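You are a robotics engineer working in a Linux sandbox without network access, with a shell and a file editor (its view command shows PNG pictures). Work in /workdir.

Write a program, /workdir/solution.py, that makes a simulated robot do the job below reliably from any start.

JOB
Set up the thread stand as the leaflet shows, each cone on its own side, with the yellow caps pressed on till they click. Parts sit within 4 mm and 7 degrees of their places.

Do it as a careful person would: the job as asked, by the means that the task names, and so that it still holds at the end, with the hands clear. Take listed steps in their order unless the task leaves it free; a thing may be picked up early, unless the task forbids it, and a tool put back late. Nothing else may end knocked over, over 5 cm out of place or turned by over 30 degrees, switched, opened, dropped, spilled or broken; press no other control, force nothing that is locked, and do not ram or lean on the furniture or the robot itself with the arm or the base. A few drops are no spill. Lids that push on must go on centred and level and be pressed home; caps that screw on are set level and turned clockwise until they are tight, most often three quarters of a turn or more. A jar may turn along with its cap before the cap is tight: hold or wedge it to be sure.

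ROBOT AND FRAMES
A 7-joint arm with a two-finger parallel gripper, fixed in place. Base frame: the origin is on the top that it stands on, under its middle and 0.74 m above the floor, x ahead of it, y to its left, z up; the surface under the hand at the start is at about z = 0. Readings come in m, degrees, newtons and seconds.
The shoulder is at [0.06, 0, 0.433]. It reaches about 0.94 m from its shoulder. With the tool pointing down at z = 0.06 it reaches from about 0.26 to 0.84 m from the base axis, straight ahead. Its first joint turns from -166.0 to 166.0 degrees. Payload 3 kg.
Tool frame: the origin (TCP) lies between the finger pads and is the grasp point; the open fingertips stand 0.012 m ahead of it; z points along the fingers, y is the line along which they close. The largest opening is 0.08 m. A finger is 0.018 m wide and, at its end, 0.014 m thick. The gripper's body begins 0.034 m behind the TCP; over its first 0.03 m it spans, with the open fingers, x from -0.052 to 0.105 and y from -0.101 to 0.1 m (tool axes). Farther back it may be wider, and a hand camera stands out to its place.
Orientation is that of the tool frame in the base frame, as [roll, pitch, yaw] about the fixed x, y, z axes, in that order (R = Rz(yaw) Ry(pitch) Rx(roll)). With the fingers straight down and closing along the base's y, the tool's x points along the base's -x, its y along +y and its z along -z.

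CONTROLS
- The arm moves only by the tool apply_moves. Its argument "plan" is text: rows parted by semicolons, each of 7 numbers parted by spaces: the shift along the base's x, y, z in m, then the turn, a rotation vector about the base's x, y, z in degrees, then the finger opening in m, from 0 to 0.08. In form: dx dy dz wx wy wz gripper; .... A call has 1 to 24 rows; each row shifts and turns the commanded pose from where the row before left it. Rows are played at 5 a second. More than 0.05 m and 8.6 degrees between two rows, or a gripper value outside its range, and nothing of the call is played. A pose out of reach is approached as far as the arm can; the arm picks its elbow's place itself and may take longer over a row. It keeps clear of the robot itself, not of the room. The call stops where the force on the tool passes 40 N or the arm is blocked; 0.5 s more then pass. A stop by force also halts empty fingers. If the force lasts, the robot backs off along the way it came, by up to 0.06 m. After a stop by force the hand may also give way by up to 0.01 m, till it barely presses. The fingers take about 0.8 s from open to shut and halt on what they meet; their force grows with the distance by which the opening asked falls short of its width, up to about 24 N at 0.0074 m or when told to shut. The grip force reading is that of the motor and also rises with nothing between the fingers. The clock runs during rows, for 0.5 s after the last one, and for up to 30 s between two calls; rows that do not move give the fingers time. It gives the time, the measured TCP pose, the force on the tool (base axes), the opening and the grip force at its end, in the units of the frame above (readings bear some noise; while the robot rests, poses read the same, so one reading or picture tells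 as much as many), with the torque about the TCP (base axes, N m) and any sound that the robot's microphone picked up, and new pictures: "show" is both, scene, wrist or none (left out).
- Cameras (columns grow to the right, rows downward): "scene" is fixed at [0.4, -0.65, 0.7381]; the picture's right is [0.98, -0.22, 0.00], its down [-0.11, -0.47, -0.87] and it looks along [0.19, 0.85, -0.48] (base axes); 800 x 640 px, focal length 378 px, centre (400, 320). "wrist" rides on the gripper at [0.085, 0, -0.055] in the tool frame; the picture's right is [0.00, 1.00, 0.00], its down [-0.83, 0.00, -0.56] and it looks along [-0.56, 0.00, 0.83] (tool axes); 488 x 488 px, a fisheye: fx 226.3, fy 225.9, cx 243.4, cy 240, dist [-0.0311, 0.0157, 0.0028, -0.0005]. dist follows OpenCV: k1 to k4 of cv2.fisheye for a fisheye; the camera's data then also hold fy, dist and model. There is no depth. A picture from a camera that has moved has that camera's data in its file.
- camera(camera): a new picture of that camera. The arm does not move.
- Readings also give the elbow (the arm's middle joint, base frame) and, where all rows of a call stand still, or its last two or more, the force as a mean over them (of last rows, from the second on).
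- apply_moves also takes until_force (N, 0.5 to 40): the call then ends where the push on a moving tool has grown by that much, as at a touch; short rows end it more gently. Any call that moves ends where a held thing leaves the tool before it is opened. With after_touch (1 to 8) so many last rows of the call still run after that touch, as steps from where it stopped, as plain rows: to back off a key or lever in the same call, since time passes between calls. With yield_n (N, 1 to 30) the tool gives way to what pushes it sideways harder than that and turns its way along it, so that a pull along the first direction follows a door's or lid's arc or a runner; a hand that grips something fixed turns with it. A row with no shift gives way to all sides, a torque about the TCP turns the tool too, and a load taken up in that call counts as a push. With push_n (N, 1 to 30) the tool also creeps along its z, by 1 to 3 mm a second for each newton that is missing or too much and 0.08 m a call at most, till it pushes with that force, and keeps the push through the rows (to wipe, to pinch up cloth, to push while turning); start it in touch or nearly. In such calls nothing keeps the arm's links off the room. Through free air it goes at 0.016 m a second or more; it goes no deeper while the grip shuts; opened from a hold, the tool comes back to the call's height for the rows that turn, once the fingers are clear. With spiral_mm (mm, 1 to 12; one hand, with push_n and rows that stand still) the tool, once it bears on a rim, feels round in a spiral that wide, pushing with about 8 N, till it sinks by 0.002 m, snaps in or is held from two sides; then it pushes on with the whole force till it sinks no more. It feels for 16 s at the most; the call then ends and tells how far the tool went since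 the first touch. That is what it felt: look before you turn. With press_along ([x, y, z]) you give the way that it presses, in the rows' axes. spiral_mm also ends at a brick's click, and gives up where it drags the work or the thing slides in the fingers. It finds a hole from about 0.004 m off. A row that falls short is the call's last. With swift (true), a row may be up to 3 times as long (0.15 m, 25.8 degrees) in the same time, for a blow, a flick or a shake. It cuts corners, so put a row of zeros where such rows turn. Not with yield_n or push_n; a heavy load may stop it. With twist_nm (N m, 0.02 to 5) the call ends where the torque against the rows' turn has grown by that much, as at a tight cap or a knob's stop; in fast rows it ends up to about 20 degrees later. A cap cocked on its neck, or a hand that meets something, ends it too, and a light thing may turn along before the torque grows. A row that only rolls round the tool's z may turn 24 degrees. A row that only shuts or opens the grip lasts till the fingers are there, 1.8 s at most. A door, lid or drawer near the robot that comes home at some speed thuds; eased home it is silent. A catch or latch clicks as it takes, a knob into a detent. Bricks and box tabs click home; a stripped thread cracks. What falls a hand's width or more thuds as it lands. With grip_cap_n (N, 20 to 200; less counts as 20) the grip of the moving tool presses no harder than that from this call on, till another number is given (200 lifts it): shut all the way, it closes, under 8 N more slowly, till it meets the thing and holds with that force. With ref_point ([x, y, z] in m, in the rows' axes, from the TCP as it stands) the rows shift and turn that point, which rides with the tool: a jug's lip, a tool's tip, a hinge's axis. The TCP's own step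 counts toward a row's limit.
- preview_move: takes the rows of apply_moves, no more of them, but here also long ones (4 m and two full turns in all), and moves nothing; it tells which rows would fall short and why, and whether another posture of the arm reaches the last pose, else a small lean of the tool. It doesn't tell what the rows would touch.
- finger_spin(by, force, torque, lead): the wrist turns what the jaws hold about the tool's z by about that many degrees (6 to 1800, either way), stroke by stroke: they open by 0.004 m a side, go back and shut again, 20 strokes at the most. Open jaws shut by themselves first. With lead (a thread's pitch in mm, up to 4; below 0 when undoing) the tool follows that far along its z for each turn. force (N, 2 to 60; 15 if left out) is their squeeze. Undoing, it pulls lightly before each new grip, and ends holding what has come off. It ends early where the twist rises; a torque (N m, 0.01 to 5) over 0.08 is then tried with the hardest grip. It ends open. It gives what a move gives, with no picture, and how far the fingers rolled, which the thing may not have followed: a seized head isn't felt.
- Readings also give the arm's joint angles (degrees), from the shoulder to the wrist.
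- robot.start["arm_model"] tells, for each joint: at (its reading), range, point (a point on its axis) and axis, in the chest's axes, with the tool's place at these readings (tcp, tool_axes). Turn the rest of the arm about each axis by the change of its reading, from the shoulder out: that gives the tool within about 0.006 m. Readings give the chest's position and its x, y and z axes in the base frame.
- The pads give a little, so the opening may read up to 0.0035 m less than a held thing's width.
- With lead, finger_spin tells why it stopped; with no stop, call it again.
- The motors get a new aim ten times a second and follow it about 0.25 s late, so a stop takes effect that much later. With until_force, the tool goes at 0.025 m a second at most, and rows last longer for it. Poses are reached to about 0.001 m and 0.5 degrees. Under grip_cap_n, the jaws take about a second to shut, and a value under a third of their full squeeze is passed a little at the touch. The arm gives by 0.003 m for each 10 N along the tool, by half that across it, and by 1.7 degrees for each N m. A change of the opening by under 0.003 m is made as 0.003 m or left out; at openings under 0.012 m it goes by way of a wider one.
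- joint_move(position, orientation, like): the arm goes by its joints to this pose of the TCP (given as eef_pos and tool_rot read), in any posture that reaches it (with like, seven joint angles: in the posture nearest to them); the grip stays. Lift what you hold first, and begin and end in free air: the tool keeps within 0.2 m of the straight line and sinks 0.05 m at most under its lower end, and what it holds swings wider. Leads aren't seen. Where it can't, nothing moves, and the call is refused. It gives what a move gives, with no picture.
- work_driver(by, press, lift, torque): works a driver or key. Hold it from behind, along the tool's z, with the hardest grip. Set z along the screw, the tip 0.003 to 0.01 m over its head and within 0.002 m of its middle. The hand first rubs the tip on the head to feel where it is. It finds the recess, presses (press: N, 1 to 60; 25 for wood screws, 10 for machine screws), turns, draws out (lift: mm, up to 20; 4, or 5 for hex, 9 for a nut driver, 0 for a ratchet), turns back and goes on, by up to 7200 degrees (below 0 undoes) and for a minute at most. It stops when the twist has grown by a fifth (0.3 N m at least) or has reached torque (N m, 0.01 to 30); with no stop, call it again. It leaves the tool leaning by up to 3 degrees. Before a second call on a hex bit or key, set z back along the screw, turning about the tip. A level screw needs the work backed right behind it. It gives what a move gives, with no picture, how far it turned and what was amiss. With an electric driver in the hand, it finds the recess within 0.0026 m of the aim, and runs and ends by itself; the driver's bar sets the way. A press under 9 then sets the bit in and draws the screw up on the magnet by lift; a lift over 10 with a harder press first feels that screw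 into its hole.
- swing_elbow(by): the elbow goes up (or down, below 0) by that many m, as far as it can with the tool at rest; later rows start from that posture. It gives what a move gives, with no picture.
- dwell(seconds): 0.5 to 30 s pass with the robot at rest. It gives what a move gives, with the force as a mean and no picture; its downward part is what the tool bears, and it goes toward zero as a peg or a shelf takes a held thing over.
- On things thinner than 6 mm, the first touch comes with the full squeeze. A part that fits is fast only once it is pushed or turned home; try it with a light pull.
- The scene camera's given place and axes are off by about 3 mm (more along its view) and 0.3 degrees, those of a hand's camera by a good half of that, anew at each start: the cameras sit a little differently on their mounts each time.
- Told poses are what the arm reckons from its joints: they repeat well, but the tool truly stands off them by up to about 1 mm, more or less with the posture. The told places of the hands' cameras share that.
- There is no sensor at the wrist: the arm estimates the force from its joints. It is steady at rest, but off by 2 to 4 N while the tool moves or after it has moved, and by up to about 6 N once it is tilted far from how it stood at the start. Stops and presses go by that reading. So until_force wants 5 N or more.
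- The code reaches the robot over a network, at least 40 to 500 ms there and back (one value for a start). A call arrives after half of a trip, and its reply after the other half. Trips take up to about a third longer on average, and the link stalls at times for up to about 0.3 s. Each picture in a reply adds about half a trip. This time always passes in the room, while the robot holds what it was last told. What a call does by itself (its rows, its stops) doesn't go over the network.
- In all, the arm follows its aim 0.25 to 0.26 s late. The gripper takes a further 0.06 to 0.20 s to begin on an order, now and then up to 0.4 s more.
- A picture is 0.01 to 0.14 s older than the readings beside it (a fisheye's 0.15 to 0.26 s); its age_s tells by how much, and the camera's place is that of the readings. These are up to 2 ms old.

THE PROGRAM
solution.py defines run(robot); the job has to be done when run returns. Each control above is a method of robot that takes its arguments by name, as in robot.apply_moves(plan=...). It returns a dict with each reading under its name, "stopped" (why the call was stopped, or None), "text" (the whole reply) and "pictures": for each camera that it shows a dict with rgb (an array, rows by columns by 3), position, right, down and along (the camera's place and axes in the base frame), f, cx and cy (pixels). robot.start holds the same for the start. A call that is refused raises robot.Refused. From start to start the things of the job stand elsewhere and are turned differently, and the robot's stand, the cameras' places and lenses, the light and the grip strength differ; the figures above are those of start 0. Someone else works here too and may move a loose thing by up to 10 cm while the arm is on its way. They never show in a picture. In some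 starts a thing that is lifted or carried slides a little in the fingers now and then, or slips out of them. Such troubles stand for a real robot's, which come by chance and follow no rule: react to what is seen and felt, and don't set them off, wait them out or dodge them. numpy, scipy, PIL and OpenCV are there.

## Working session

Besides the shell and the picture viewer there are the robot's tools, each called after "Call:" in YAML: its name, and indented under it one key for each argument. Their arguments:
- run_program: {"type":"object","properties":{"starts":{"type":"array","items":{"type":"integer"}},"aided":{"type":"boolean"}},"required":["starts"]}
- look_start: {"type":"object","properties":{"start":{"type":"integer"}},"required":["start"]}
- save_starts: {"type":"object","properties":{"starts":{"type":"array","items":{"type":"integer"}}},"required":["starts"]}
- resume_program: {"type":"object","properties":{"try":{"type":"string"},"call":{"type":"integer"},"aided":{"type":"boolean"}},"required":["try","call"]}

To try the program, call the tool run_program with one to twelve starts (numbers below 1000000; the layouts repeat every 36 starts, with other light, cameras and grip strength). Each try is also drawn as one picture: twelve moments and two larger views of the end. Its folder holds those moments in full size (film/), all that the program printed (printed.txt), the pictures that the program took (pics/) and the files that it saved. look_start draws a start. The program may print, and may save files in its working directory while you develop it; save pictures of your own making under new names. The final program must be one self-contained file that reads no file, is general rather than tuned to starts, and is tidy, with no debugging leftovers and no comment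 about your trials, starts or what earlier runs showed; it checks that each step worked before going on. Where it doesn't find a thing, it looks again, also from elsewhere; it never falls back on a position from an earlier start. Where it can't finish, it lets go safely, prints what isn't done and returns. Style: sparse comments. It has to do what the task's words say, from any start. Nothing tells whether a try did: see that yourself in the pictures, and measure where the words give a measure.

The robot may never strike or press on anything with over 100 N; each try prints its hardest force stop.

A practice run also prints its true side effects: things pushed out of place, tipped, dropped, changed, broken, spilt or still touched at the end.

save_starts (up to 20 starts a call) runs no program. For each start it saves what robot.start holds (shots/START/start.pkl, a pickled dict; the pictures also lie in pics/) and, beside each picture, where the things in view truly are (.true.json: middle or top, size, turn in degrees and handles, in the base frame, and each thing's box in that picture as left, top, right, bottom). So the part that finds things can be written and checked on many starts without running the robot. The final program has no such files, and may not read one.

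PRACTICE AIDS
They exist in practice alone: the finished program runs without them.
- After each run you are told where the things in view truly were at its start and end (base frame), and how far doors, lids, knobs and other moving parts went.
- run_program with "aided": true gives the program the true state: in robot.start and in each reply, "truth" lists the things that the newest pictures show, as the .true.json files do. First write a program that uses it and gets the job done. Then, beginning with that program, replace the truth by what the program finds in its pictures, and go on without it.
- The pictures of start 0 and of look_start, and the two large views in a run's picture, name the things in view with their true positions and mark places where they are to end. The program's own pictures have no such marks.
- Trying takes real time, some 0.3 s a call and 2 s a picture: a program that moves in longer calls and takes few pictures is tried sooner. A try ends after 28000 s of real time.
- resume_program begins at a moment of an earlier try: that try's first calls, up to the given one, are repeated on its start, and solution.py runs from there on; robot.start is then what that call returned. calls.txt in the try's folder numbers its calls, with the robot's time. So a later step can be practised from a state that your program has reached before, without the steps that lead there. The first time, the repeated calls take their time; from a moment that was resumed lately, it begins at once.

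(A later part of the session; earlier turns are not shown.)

View /workdir/tmp/m_scene_0.png

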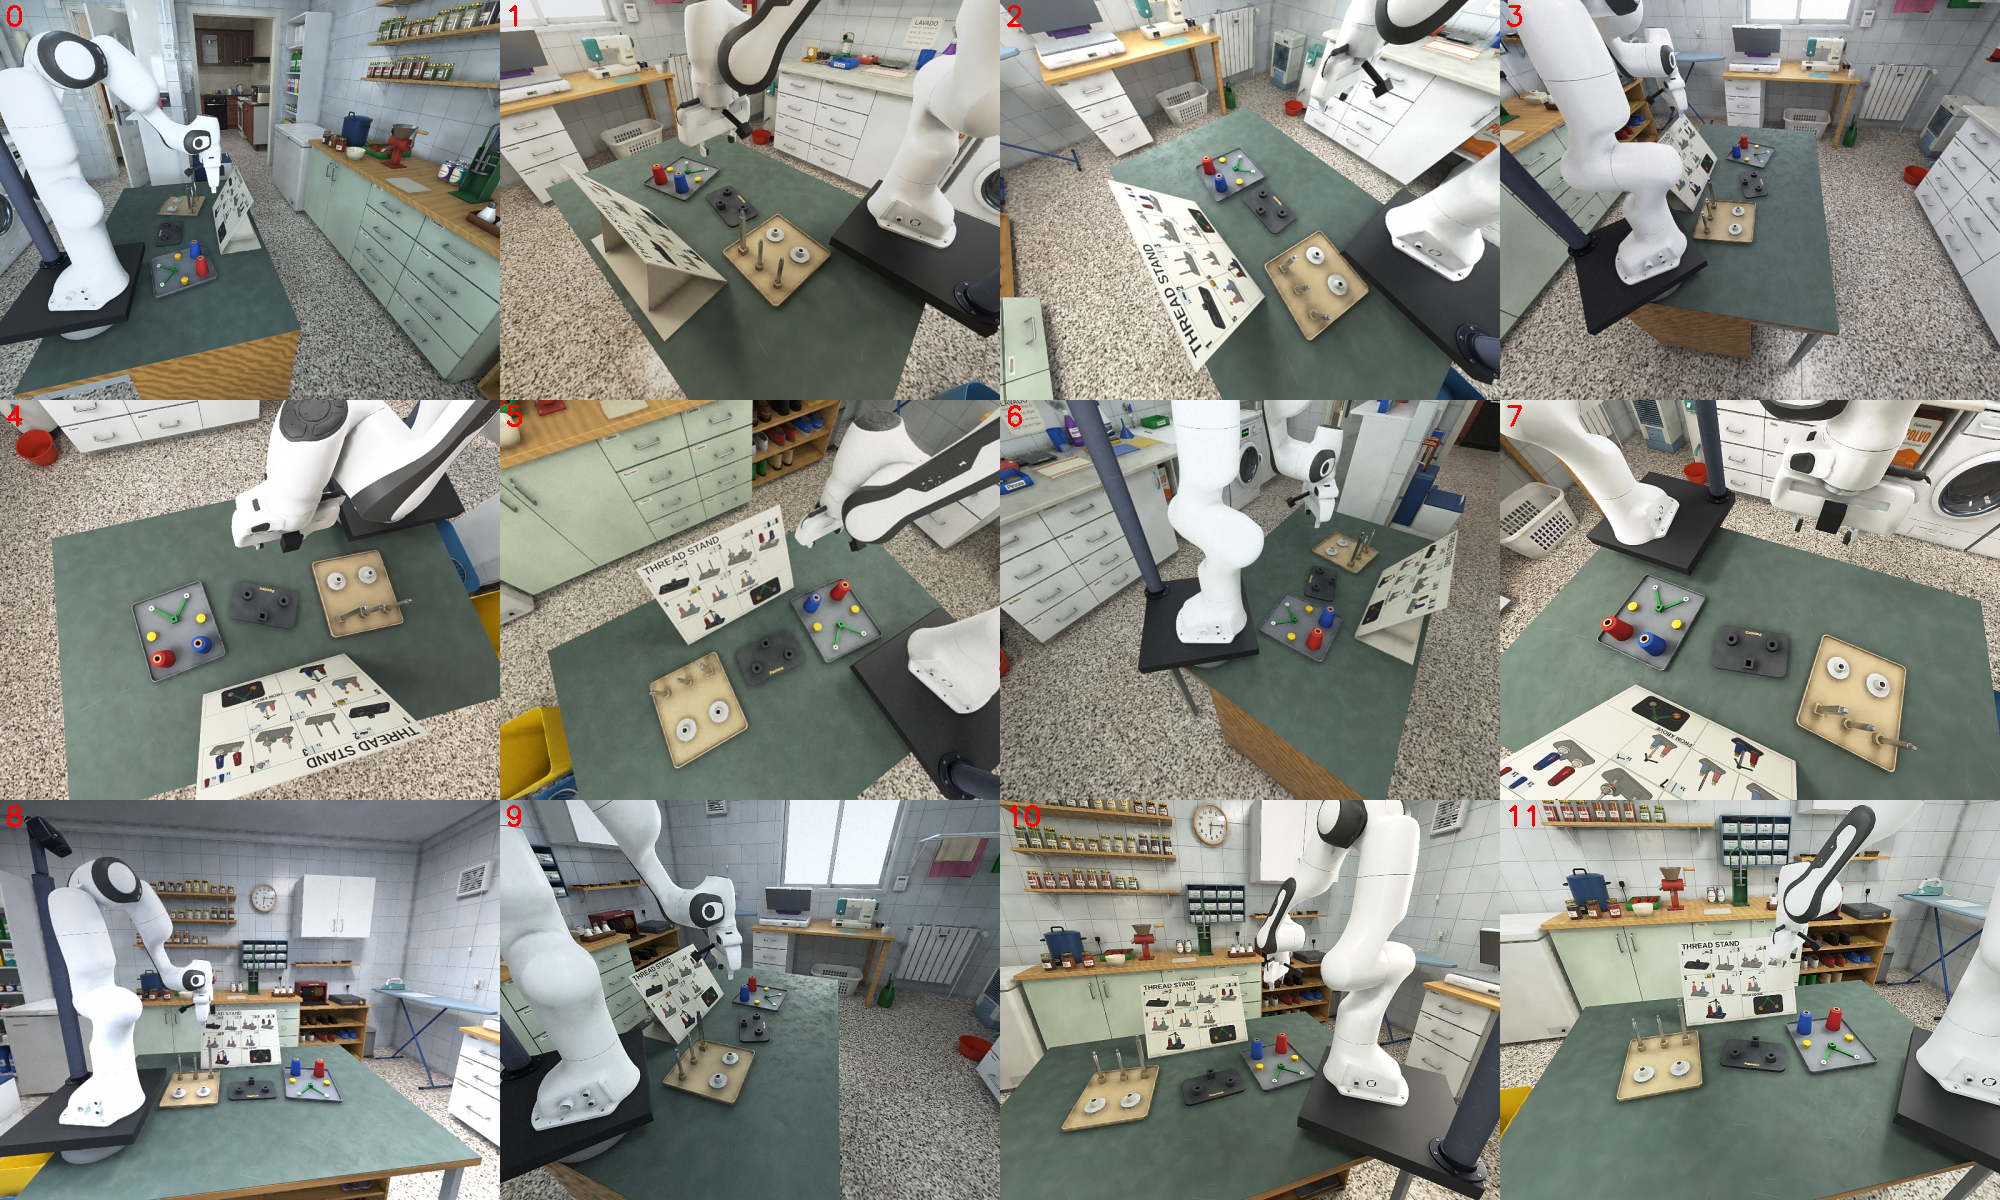

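View /workdir/tmp/m_wrist_0.png

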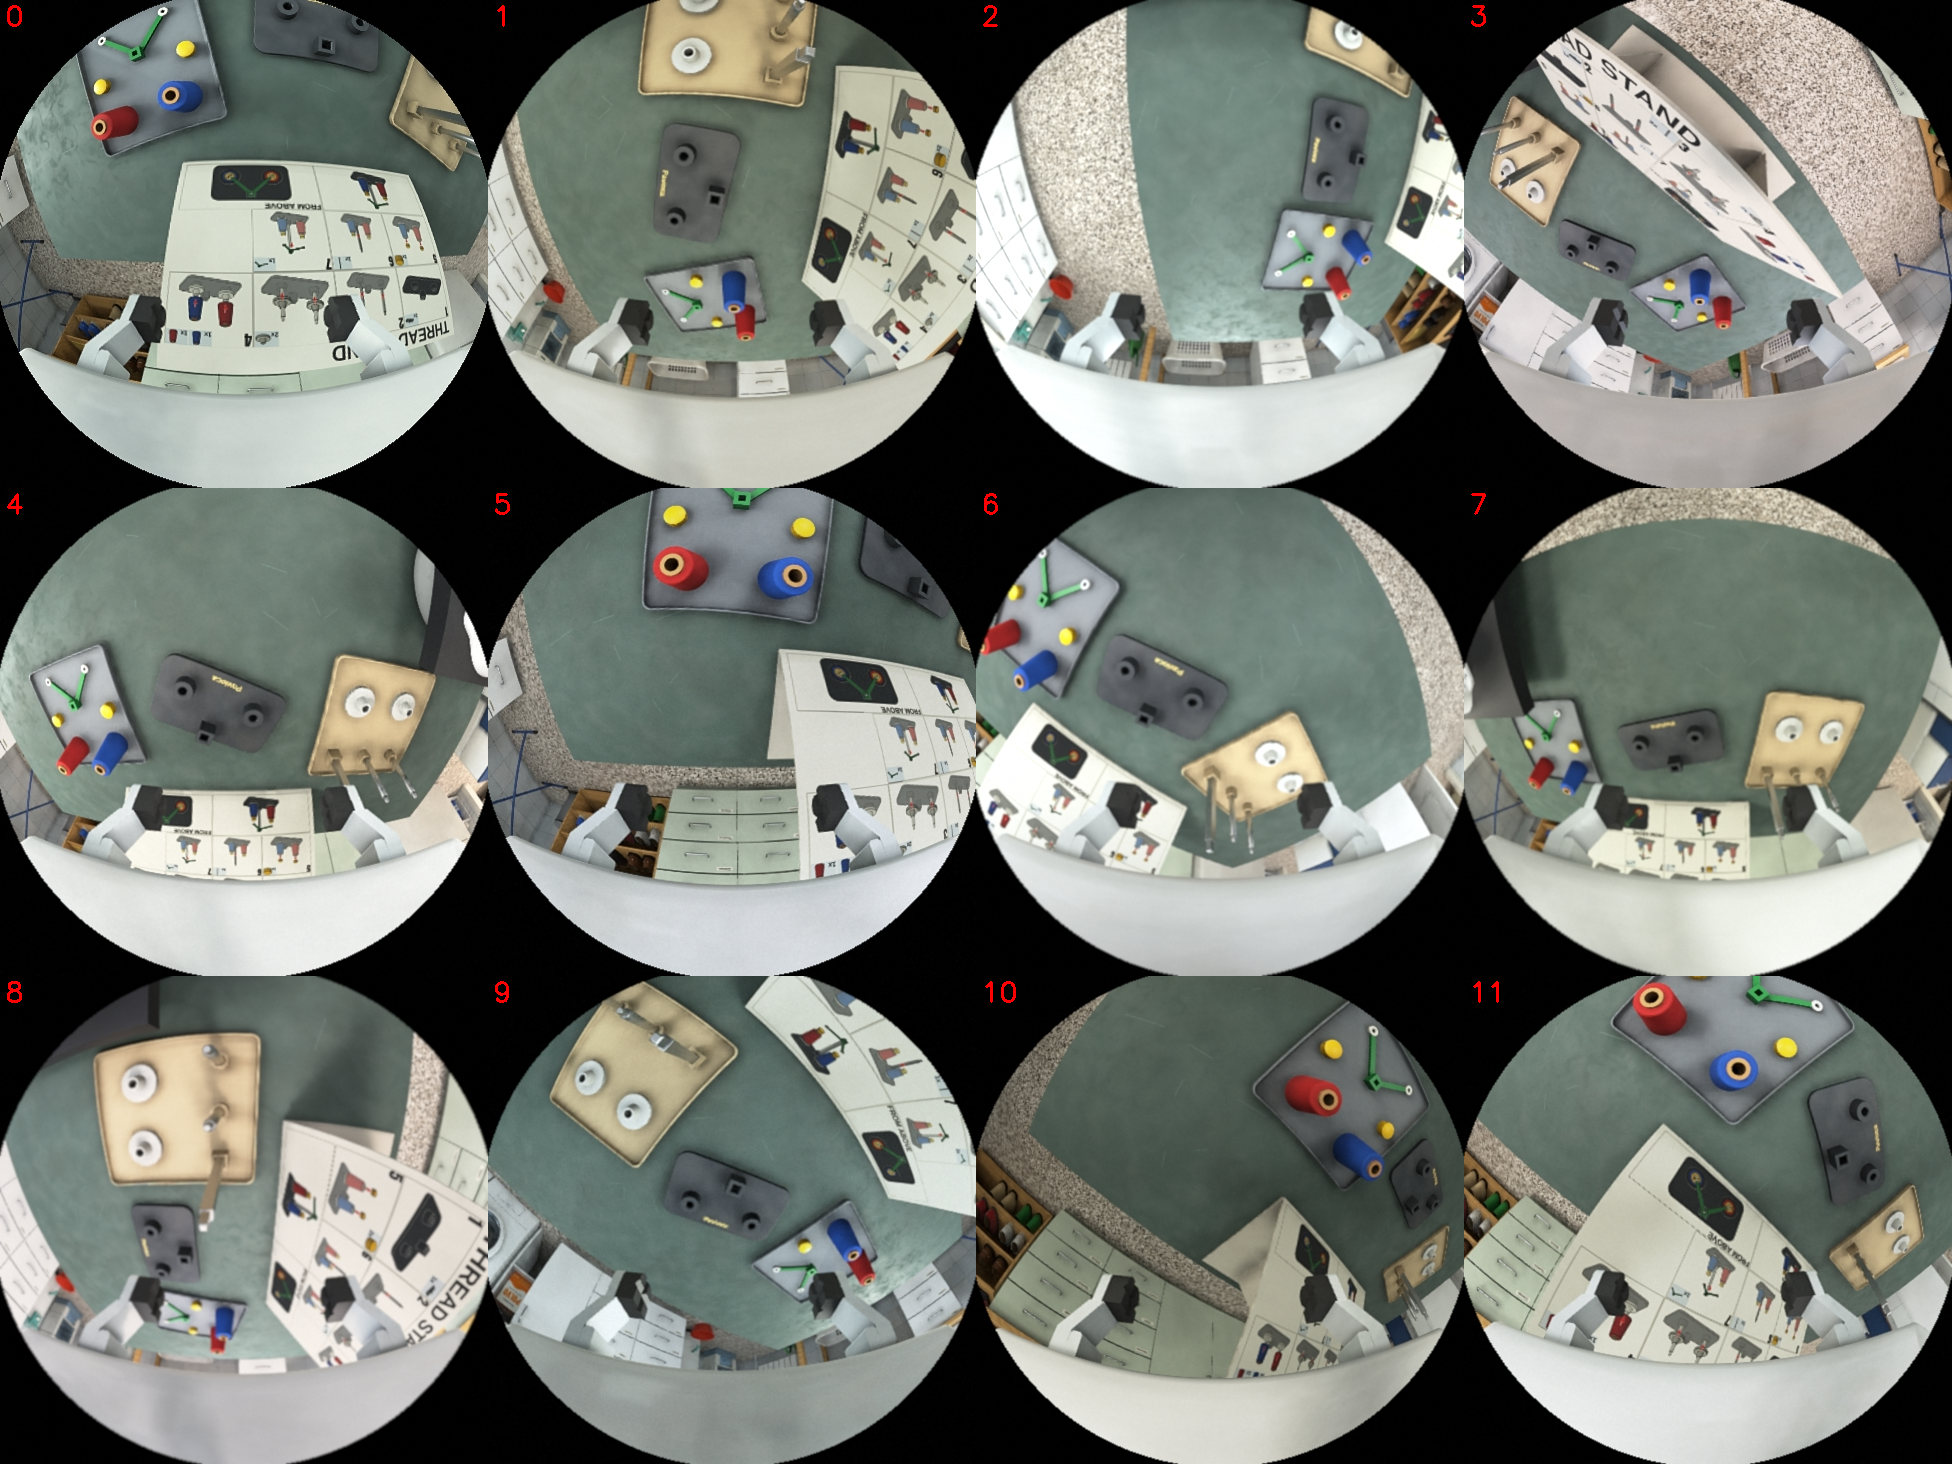

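```bash
cd /workdir; cat > tmp/leaf.py <<'E'
import pickle,os,json,numpy as np,cv2
S=[s for s in range(36) if os.path.exists(f'shots/{s}/start.pkl')]
ims=[]
for s in [4,5,2,7]:
    d=pickle.load(open(f'shots/{s}/start.pkl','rb'))
    im=d['pictures']['scene']['rgb'][:,:,::-1]
    b={4:(300,390,690,640),5:(210,160,490,400),2:(160,280,440,600),7:(0,440,480,640)}[s]
    c=im[b[1]:b[3],b[0]:b[2]]
    k=min(1000/c.shape[1],750/c.shape[0])
    c=cv2.resize(c,None,fx=k,fy=k,interpolation=cv2.INTER_CUBIC)
    if s in(4,7): c=c[::-1,::-1]
    o=np.zeros((750,1000,3),np.uint8);o[:c.shape[0],:c.shape[1]]=c[:750,:1000];ims.append(o)
cv2.imwrite('tmp/leaf.png',np.vstack([np.hstack(ims[:2]),np.hstack(ims[2:])]))
E
python3 tmp/leaf.py
```

```text
(no output)
```

View /workdir/tmp/leaf.png

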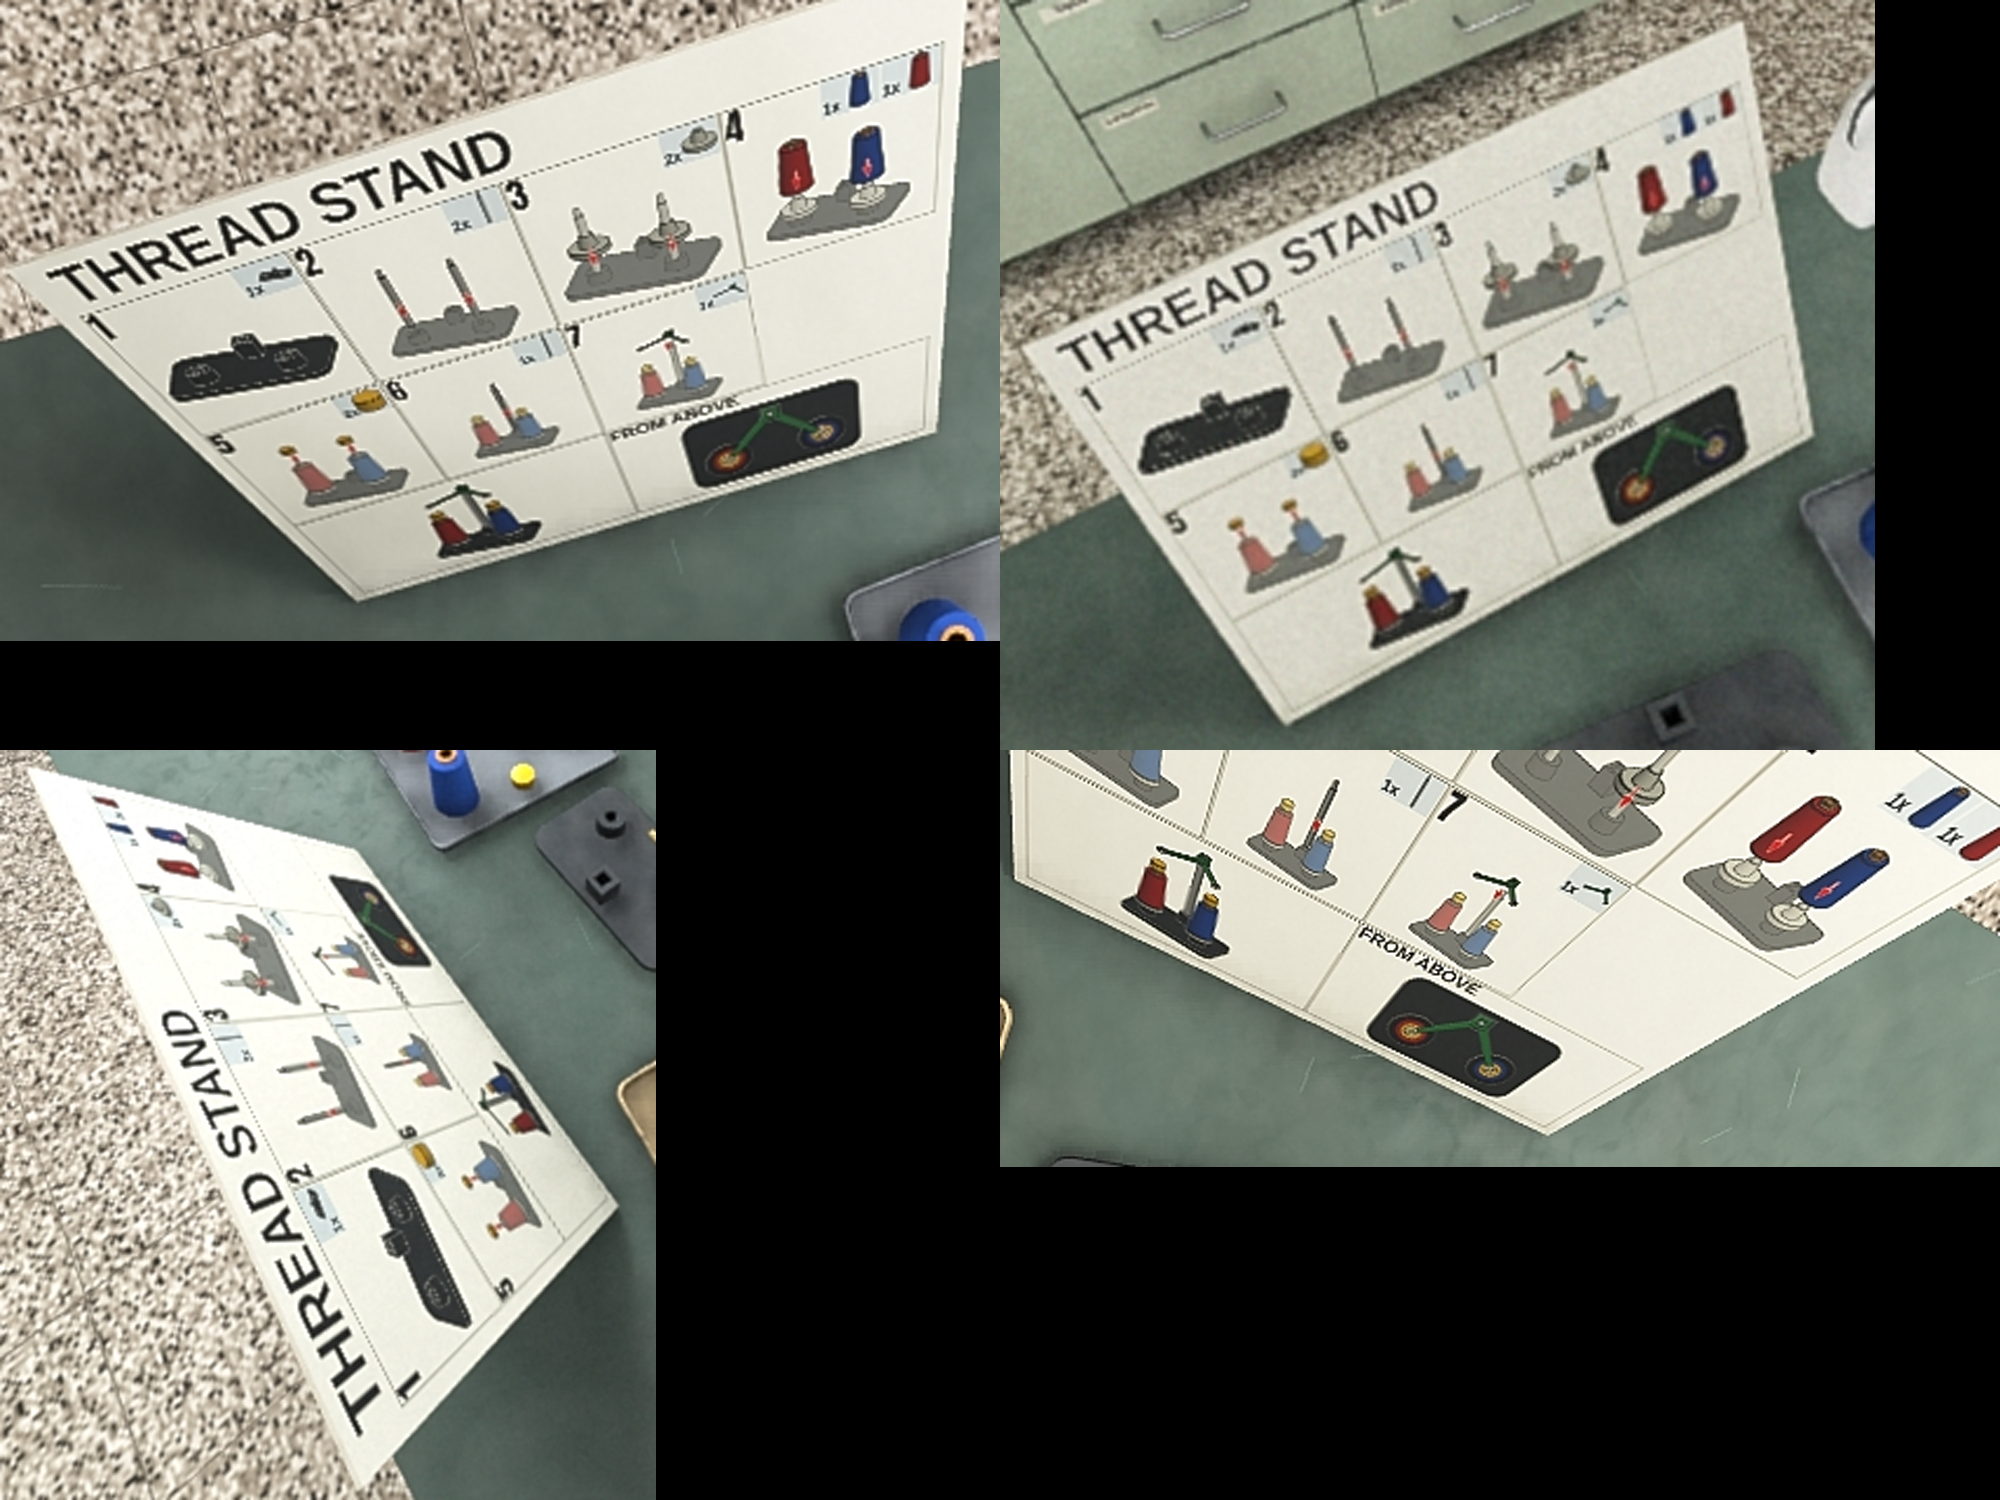

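View /workdir/tmp/m_scene_1.png

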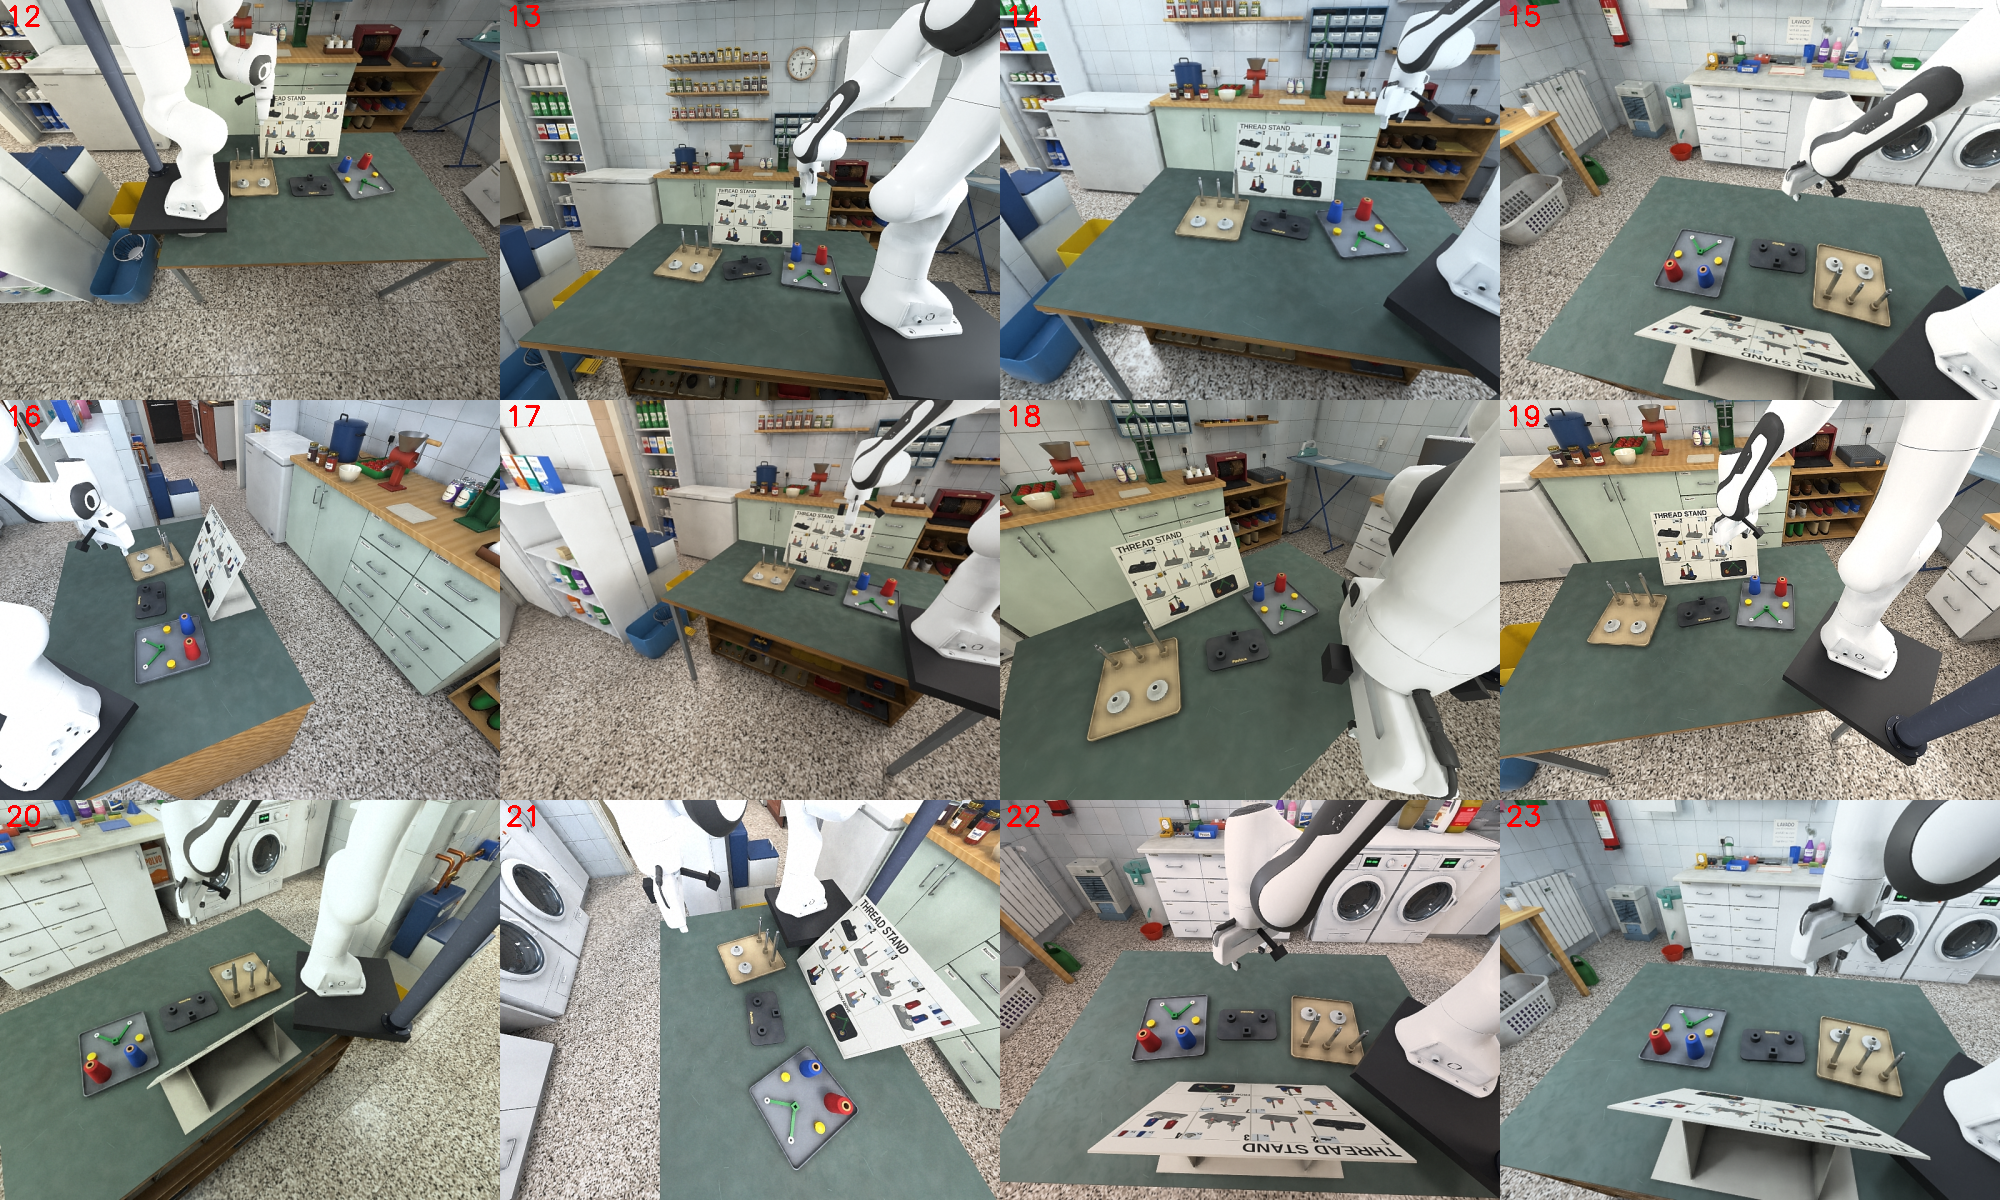

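View /workdir/tmp/m_scene_2.png

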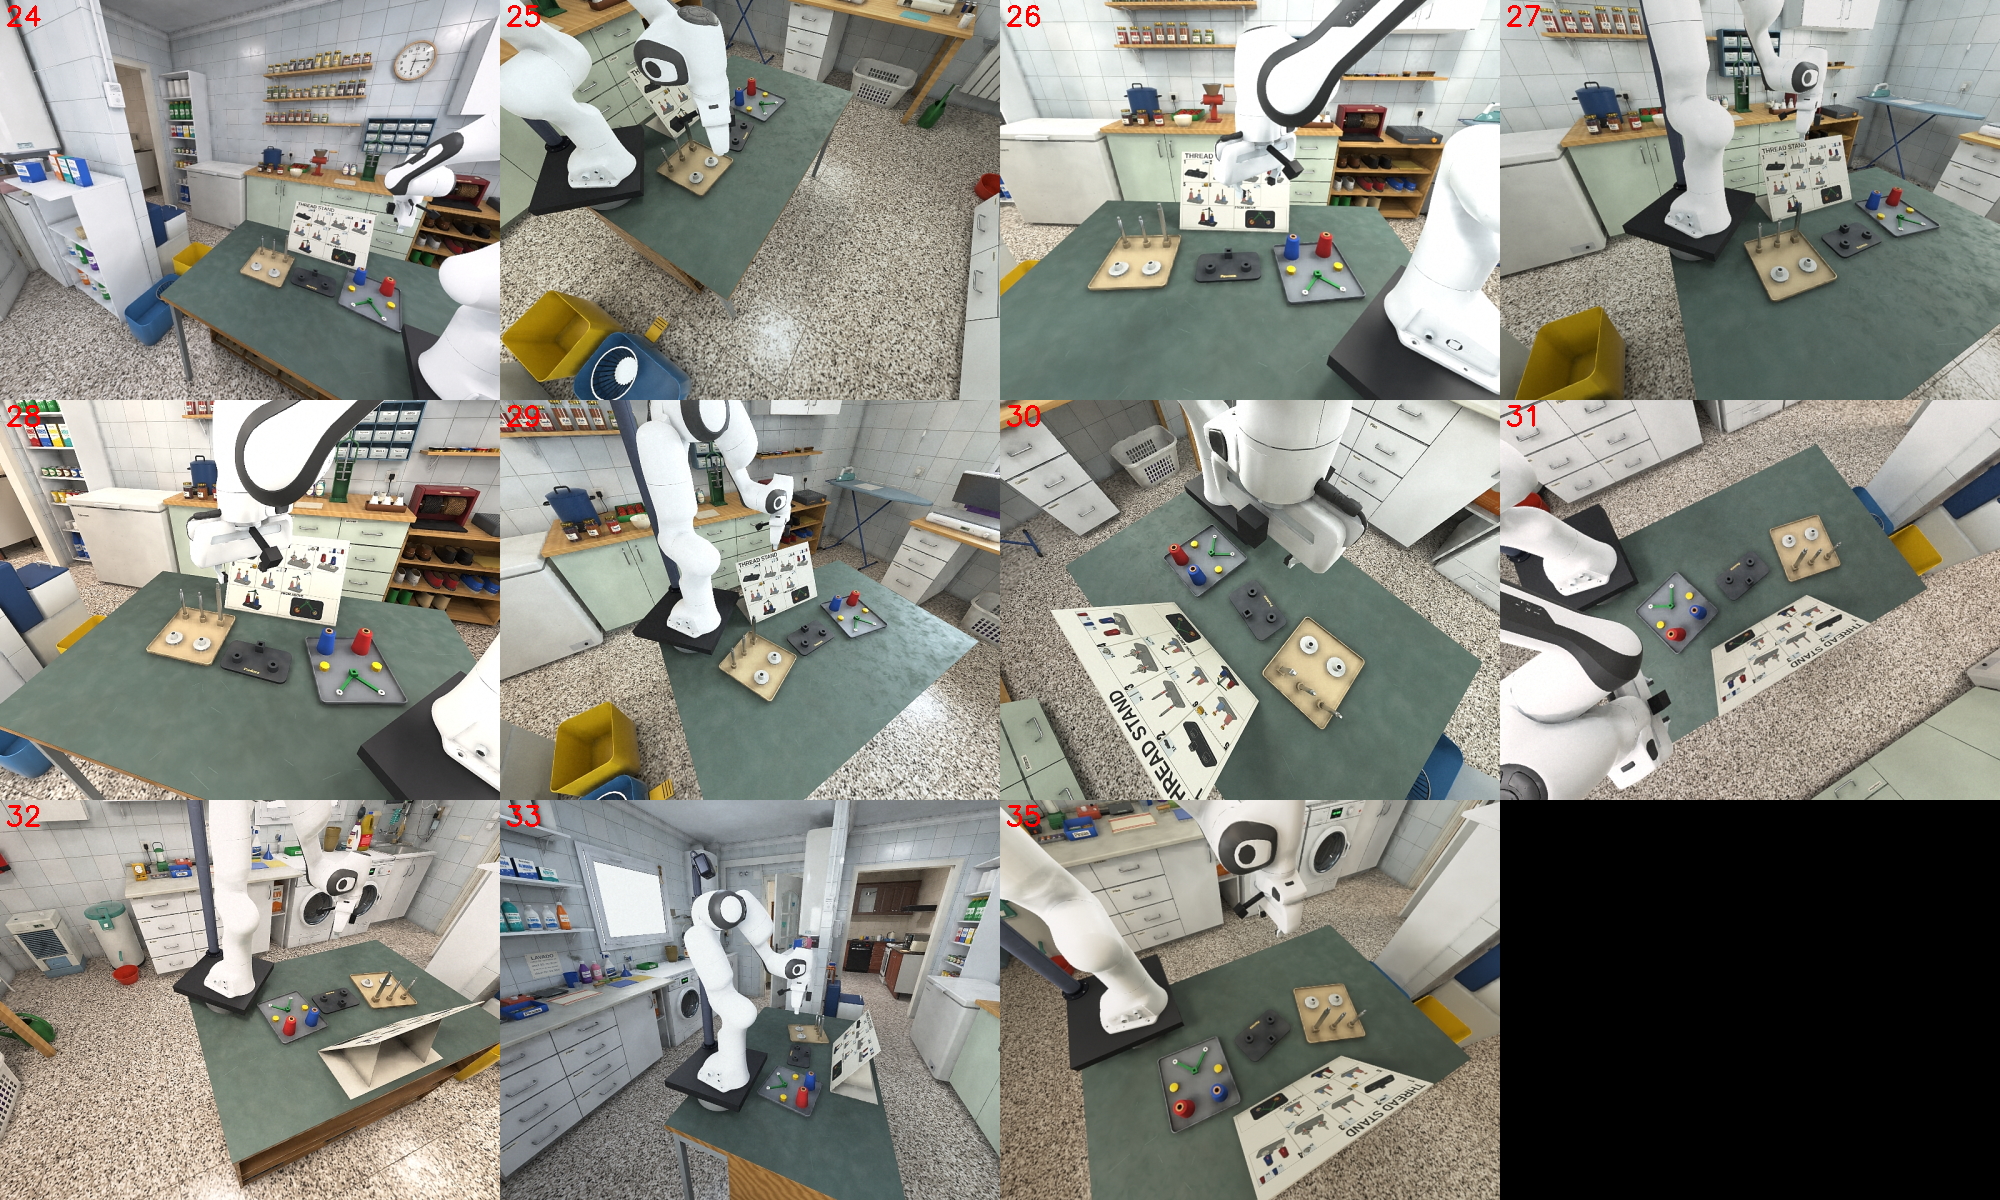

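```bash
cd /workdir; cat > tmp/geo.py <<'E'
import json,pickle,os,numpy as np
S=[s for s in range(36) if os.path.exists(f'shots/{s}/start.pkl')]
def things(s):
    T=json.load(open(f'shots/{s}/pics/000_scene.true.json'))['things']
    W=json.load(open(f'shots/{s}/pics/000_wrist.true.json'))['things']
    for w in W:
        if not any(t['name']==w['name'] and t['centre']==w['centre'] for t in T): T.append(w)
    return T
if __name__=='__main__':
  for s in S:
    T=things(s); parts=[t for t in T if 'tray' not in t['name'] and 'leaf' not in t['name']]
    r=[(np.hypot(t['centre'][0]-.06,t['centre'][1]),t['name']) for t in parts]
    f=[t for t in T if 'foot' in t['name']][0]
    L=[t for t in T if 'leaf' in t['name']]
    o=f'{s} n={len(parts)} rmin {min(r)[0]:.3f} {min(r)[1]:14s} rmax {max(r)[0]:.3f} {max(r)[1]:15s}'
    if L:
        L=L[0];a=np.radians(L['yaw']);R=np.array([[np.cos(a),np.sin(a)],[-np.sin(a),np.cos(a)]])
        for n in('foot','mast','blue'):
            t=[t for t in T if n in t['name']]
            if t: t=t[0];o+=f" {n} {np.round(R@(np.array(t['centre'][:2])-L['centre'][:2]),3)} {(t['yaw']-L['yaw']+180)%360-180:.0f}"
    print(o)
E
python3 tmp/geo.py
cat > lib0.py <<'E'
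import numpy as np, pickle
from scipy.spatial.transform import Rotation as Rot
def Rz(a): return Rot.from_euler('z',a,degrees=True).as_matrix()
def Ry(a): return Rot.from_euler('y',a,degrees=True).as_matrix()
DOWN=np.diag([-1.,1,-1])
class Arm:
    def __init__(s,robot):
        s.r=robot; s.last=robot.start; s.g=0.08; s.n=0
    @property
    def p(s): return np.array(s.last['eef_pos'],float)
    @property
    def R(s): return Rot.from_euler('xyz',s.last['tool_rot'],degrees=True).as_matrix()
    def rows(s,rows,**k):
        plan='; '.join(' '.join('%.5f'%v for v in r) for r in rows)
        s.last=s.r.apply_moves(plan=plan,**k); return s.last
    def go(s,p,R=None,g=None,step=0.045,**k):
        if g is not None: s.g=g
        R=s.R if R is None else R
        d=np.array(p)-s.p; w=Rot.from_matrix(R@s.R.T).as_rotvec(degrees=True)
        n=int(max(1,np.ceil(np.linalg.norm(d)/step),np.ceil(np.linalg.norm(w)/8.4)))
        return s.rows([[*(d/n),*(w/n),s.g]]*n,**k)
    def grip(s,g,**k):
        s.g=g; return s.rows([[0]*6+[g]],**k)
    def pic(s,name,cam='wrist'):
        r=s.r.camera(camera=cam); p=r['pictures'][cam]
        pickle.dump(dict(pic=p,p=s.p,R=s.R,truth=r.get('truth')),open(name+'.pkl','wb')); return p
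E
cat > solution.py <<'E'
import sys,os
sys.path.insert(0,'/workdir')
from lib0 import *
def run(robot):
    print(os.getcwd(),[m for m in dir(robot) if not m.startswith('_')])
    a=Arm(robot); T=robot.start['truth']; print(T)
    if isinstance(T,dict): T=T['things']
    def f(n): return [t for t in T if n in t['name']]
    foot=f('foot')[0]; c=np.array(foot['centre'])
    r=a.go([*a.p[:2],0.33]); print(r['text']); print(r.keys())
    r=a.go([c[0],c[1],0.33],Rz(foot['yaw']+90)@DOWN); print(r['text'])
    a.pic('foot_hi')
    def look(name,t,yaw,pitch,dist):
        R=Rz(yaw)@Ry(pitch)@DOWN
        along=R@np.array([-.56,0,.83]); cam=np.array(t)-dist*along
        p=cam-R@np.array([.085,0,-.055])
        a.go([*a.p[:2],0.25]); a.go([*p[:2],0.25],R); r=a.go(p,R); print(name,p,a.p,r['stopped'],r['joint angles']); a.pic(name)
    y=foot['yaw']+90
    look('foot1',[c[0],c[1],0.02],y,0,0.135)
    look('foot2',[c[0],c[1],0.02],y,30,0.16)
    g=f('thread guide')[0]; y=g['yaw']+90
    look('guide1',g['centre'],y+180,0,0.17)
    look('guide2',g['centre'],y+180,30,0.19)
    b=f('blue')[0]
    look('blue',[*b['centre'][:2],0.08],y,0,0.125)
    h=f('holder')[0]; y=h['yaw']+90
    look('holder',h['centre'],y+90,0,0.25)
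    m=f('mast')[0]
    look('mast',[*m['centre'][:2],0.17],y+90,0,0.13)
    a.go([*a.p[:2],0.3])
E
```

```text
0 n=11 rmin 0.209 thread guide   rmax 0.777 cone spindle    foot [-0.004 -0.329] -1 mast [-0.188 -0.225] -17 blue [ 0.198 -0.205] 12
1 n=11 rmin 0.295 cone holder    rmax 0.841 spindle cap     foot [ 0.001 -0.313] -13 mast [-0.176 -0.194] -6 blue [ 0.203 -0.244] 14
2 n=11 rmin 0.268 cone holder    rmax 0.735 red thread cone
3 n=11 rmin 0.171 cone spindle   rmax 0.839 spindle cap     foot [ 0.023 -0.333] 21 mast [-0.169 -0.184] 5 blue [ 0.251 -0.201] -13
4 n=11 rmin 0.201 cone holder    rmax 0.784 spindle cap     foot [-0.028 -0.296] -26 mast [-0.236 -0.192] -4 blue [ 0.177 -0.23 ] 5
5 n=11 rmin 0.218 thread guide   rmax 0.772 cone spindle    foot [ 0.002 -0.264] -7 mast [-0.184 -0.209] -3 blue [ 0.216 -0.189] -6
6 n=11 rmin 0.226 spindle cap    rmax 0.802 cone spindle    foot [ 0.012 -0.299] 14 mast [-0.167 -0.231] -12 blue [ 0.207 -0.203] 0
7 n=11 rmin 0.228 thread guide   rmax 0.846 cone spindle   
8 n=11 rmin 0.217 cone holder    rmax 0.815 red thread cone foot [ 0.027 -0.301] -3 mast [-0.153 -0.185] -1 blue [ 0.253 -0.2  ] -13
9 n=11 rmin 0.177 cone spindle   rmax 0.826 spindle cap     foot [-0.011 -0.334] 22 mast [-0.202 -0.202] 1 blue [ 0.191 -0.221] -3
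10 n=11 rmin 0.211 thread guide   rmax 0.806 cone spindle    foot [ 0.01  -0.333] 2 mast [-0.212 -0.211] -7 blue [ 0.205 -0.224] 3
11 n=11 rmin 0.262 spindle cap    rmax 0.858 cone spindle    foot [-0.    -0.286] -19 mast [-0.209 -0.19 ] 2 blue [ 0.198 -0.205] 0
12 n=11 rmin 0.220 cone holder    rmax 0.826 spindle cap     foot [ 0.022 -0.31 ] 1 mast [-0.188 -0.17 ] 2 blue [ 0.208 -0.203] 12
13 n=11 rmin 0.284 thread guide   rmax 0.835 cone spindle    foot [-0.003 -0.289] 19 mast [-0.182 -0.206] -7 blue [ 0.216 -0.198] -6
14 n=11 rmin 0.258 thread guide   rmax 0.833 cone spindle    foot [ 0.009 -0.274] -7 mast [-0.166 -0.198] 1 blue [ 0.199 -0.216] 17
15 n=11 rmin 0.172 cone spindle   rmax 0.821 spindle cap     foot [-0.037 -0.324] 2 mast [-0.206 -0.206] -5 blue [ 0.186 -0.182] 0
16 n=11 rmin 0.266 spindle cap    rmax 0.852 cone spindle    foot [ 0.004 -0.298] -6 mast [-0.205 -0.174] 9 blue [ 0.221 -0.184] -3
17 n=11 rmin 0.271 thread guide   rmax 0.796 cone spindle    foot [ 0.021 -0.272] -2 mast [-0.151 -0.217] 0 blue [ 0.227 -0.203] -5
18 n=11 rmin 0.279 spindle cap    rmax 0.855 cone spindle   
19 n=11 rmin 0.260 spindle cap    rmax 0.851 cone spindle    foot [-0.039 -0.265] 6 mast [-0.235 -0.207] -11 blue [ 0.179 -0.183] -13
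20 n=11 rmin 0.193 cone spindle   rmax 0.806 spindle cap     foot [ 0.015 -0.272] -8 mast [-0.165 -0.227] -8 blue [ 0.236 -0.185] -8
21 n=11 rmin 0.192 cone spindle   rmax 0.823 spindle cap    
22 n=11 rmin 0.161 cone spindle   rmax 0.815 spindle cap     foot [ 0.018 -0.29 ] 1 mast [-0.167 -0.222] -6 blue [ 0.206 -0.217] 6
23 n=11 rmin 0.172 cone spindle   rmax 0.832 spindle cap     foot [-0.018 -0.272] 5 mast [-0.195 -0.225] -8 blue [ 0.214 -0.21 ] -1
24 n=11 rmin 0.295 thread guide   rmax 0.788 cone spindle    foot [-0.016 -0.279] 0 mast [-0.182 -0.206] -1 blue [ 0.181 -0.182] -8
25 n=11 rmin 0.175 cone spindle   rmax 0.814 spindle cap    
26 n=11 rmin 0.237 thread guide   rmax 0.866 cone spindle   
27 n=11 rmin 0.175 cone spindle   rmax 0.840 spindle cap     foot [ 0.006 -0.3  ] 2 mast [-0.192 -0.223] -3 blue [ 0.24  -0.183] -8
28 n=11 rmin 0.226 thread guide   rmax 0.818 cone spindle   
29 n=11 rmin 0.199 cone spindle   rmax 0.792 spindle cap     foot [-0.018 -0.291] 3 mast [-0.255 -0.189] 26 blue [ 0.214 -0.211] -10
30 n=11 rmin 0.193 thread guide   rmax 0.777 cone spindle    foot [-0.006 -0.289] -9 mast [-0.197 -0.206] 5 blue [ 0.218 -0.214] -2
31 n=11 rmin 0.252 thread guide   rmax 0.854 cone spindle    foot [-0.031 -0.291] 12 mast [-0.225 -0.215] -11 blue [ 0.185 -0.238] 18
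32 n=11 rmin 0.201 spindle cap    rmax 0.771 cone spindle   
33 n=11 rmin 0.220 spindle cap    rmax 0.798 cone spindle    foot [-0.006 -0.271] 4 mast [-0.226 -0.177] 18 blue [ 0.22  -0.187] -9
35 n=11 rmin 0.256 thread guide   rmax 0.751 cone spindle   
```

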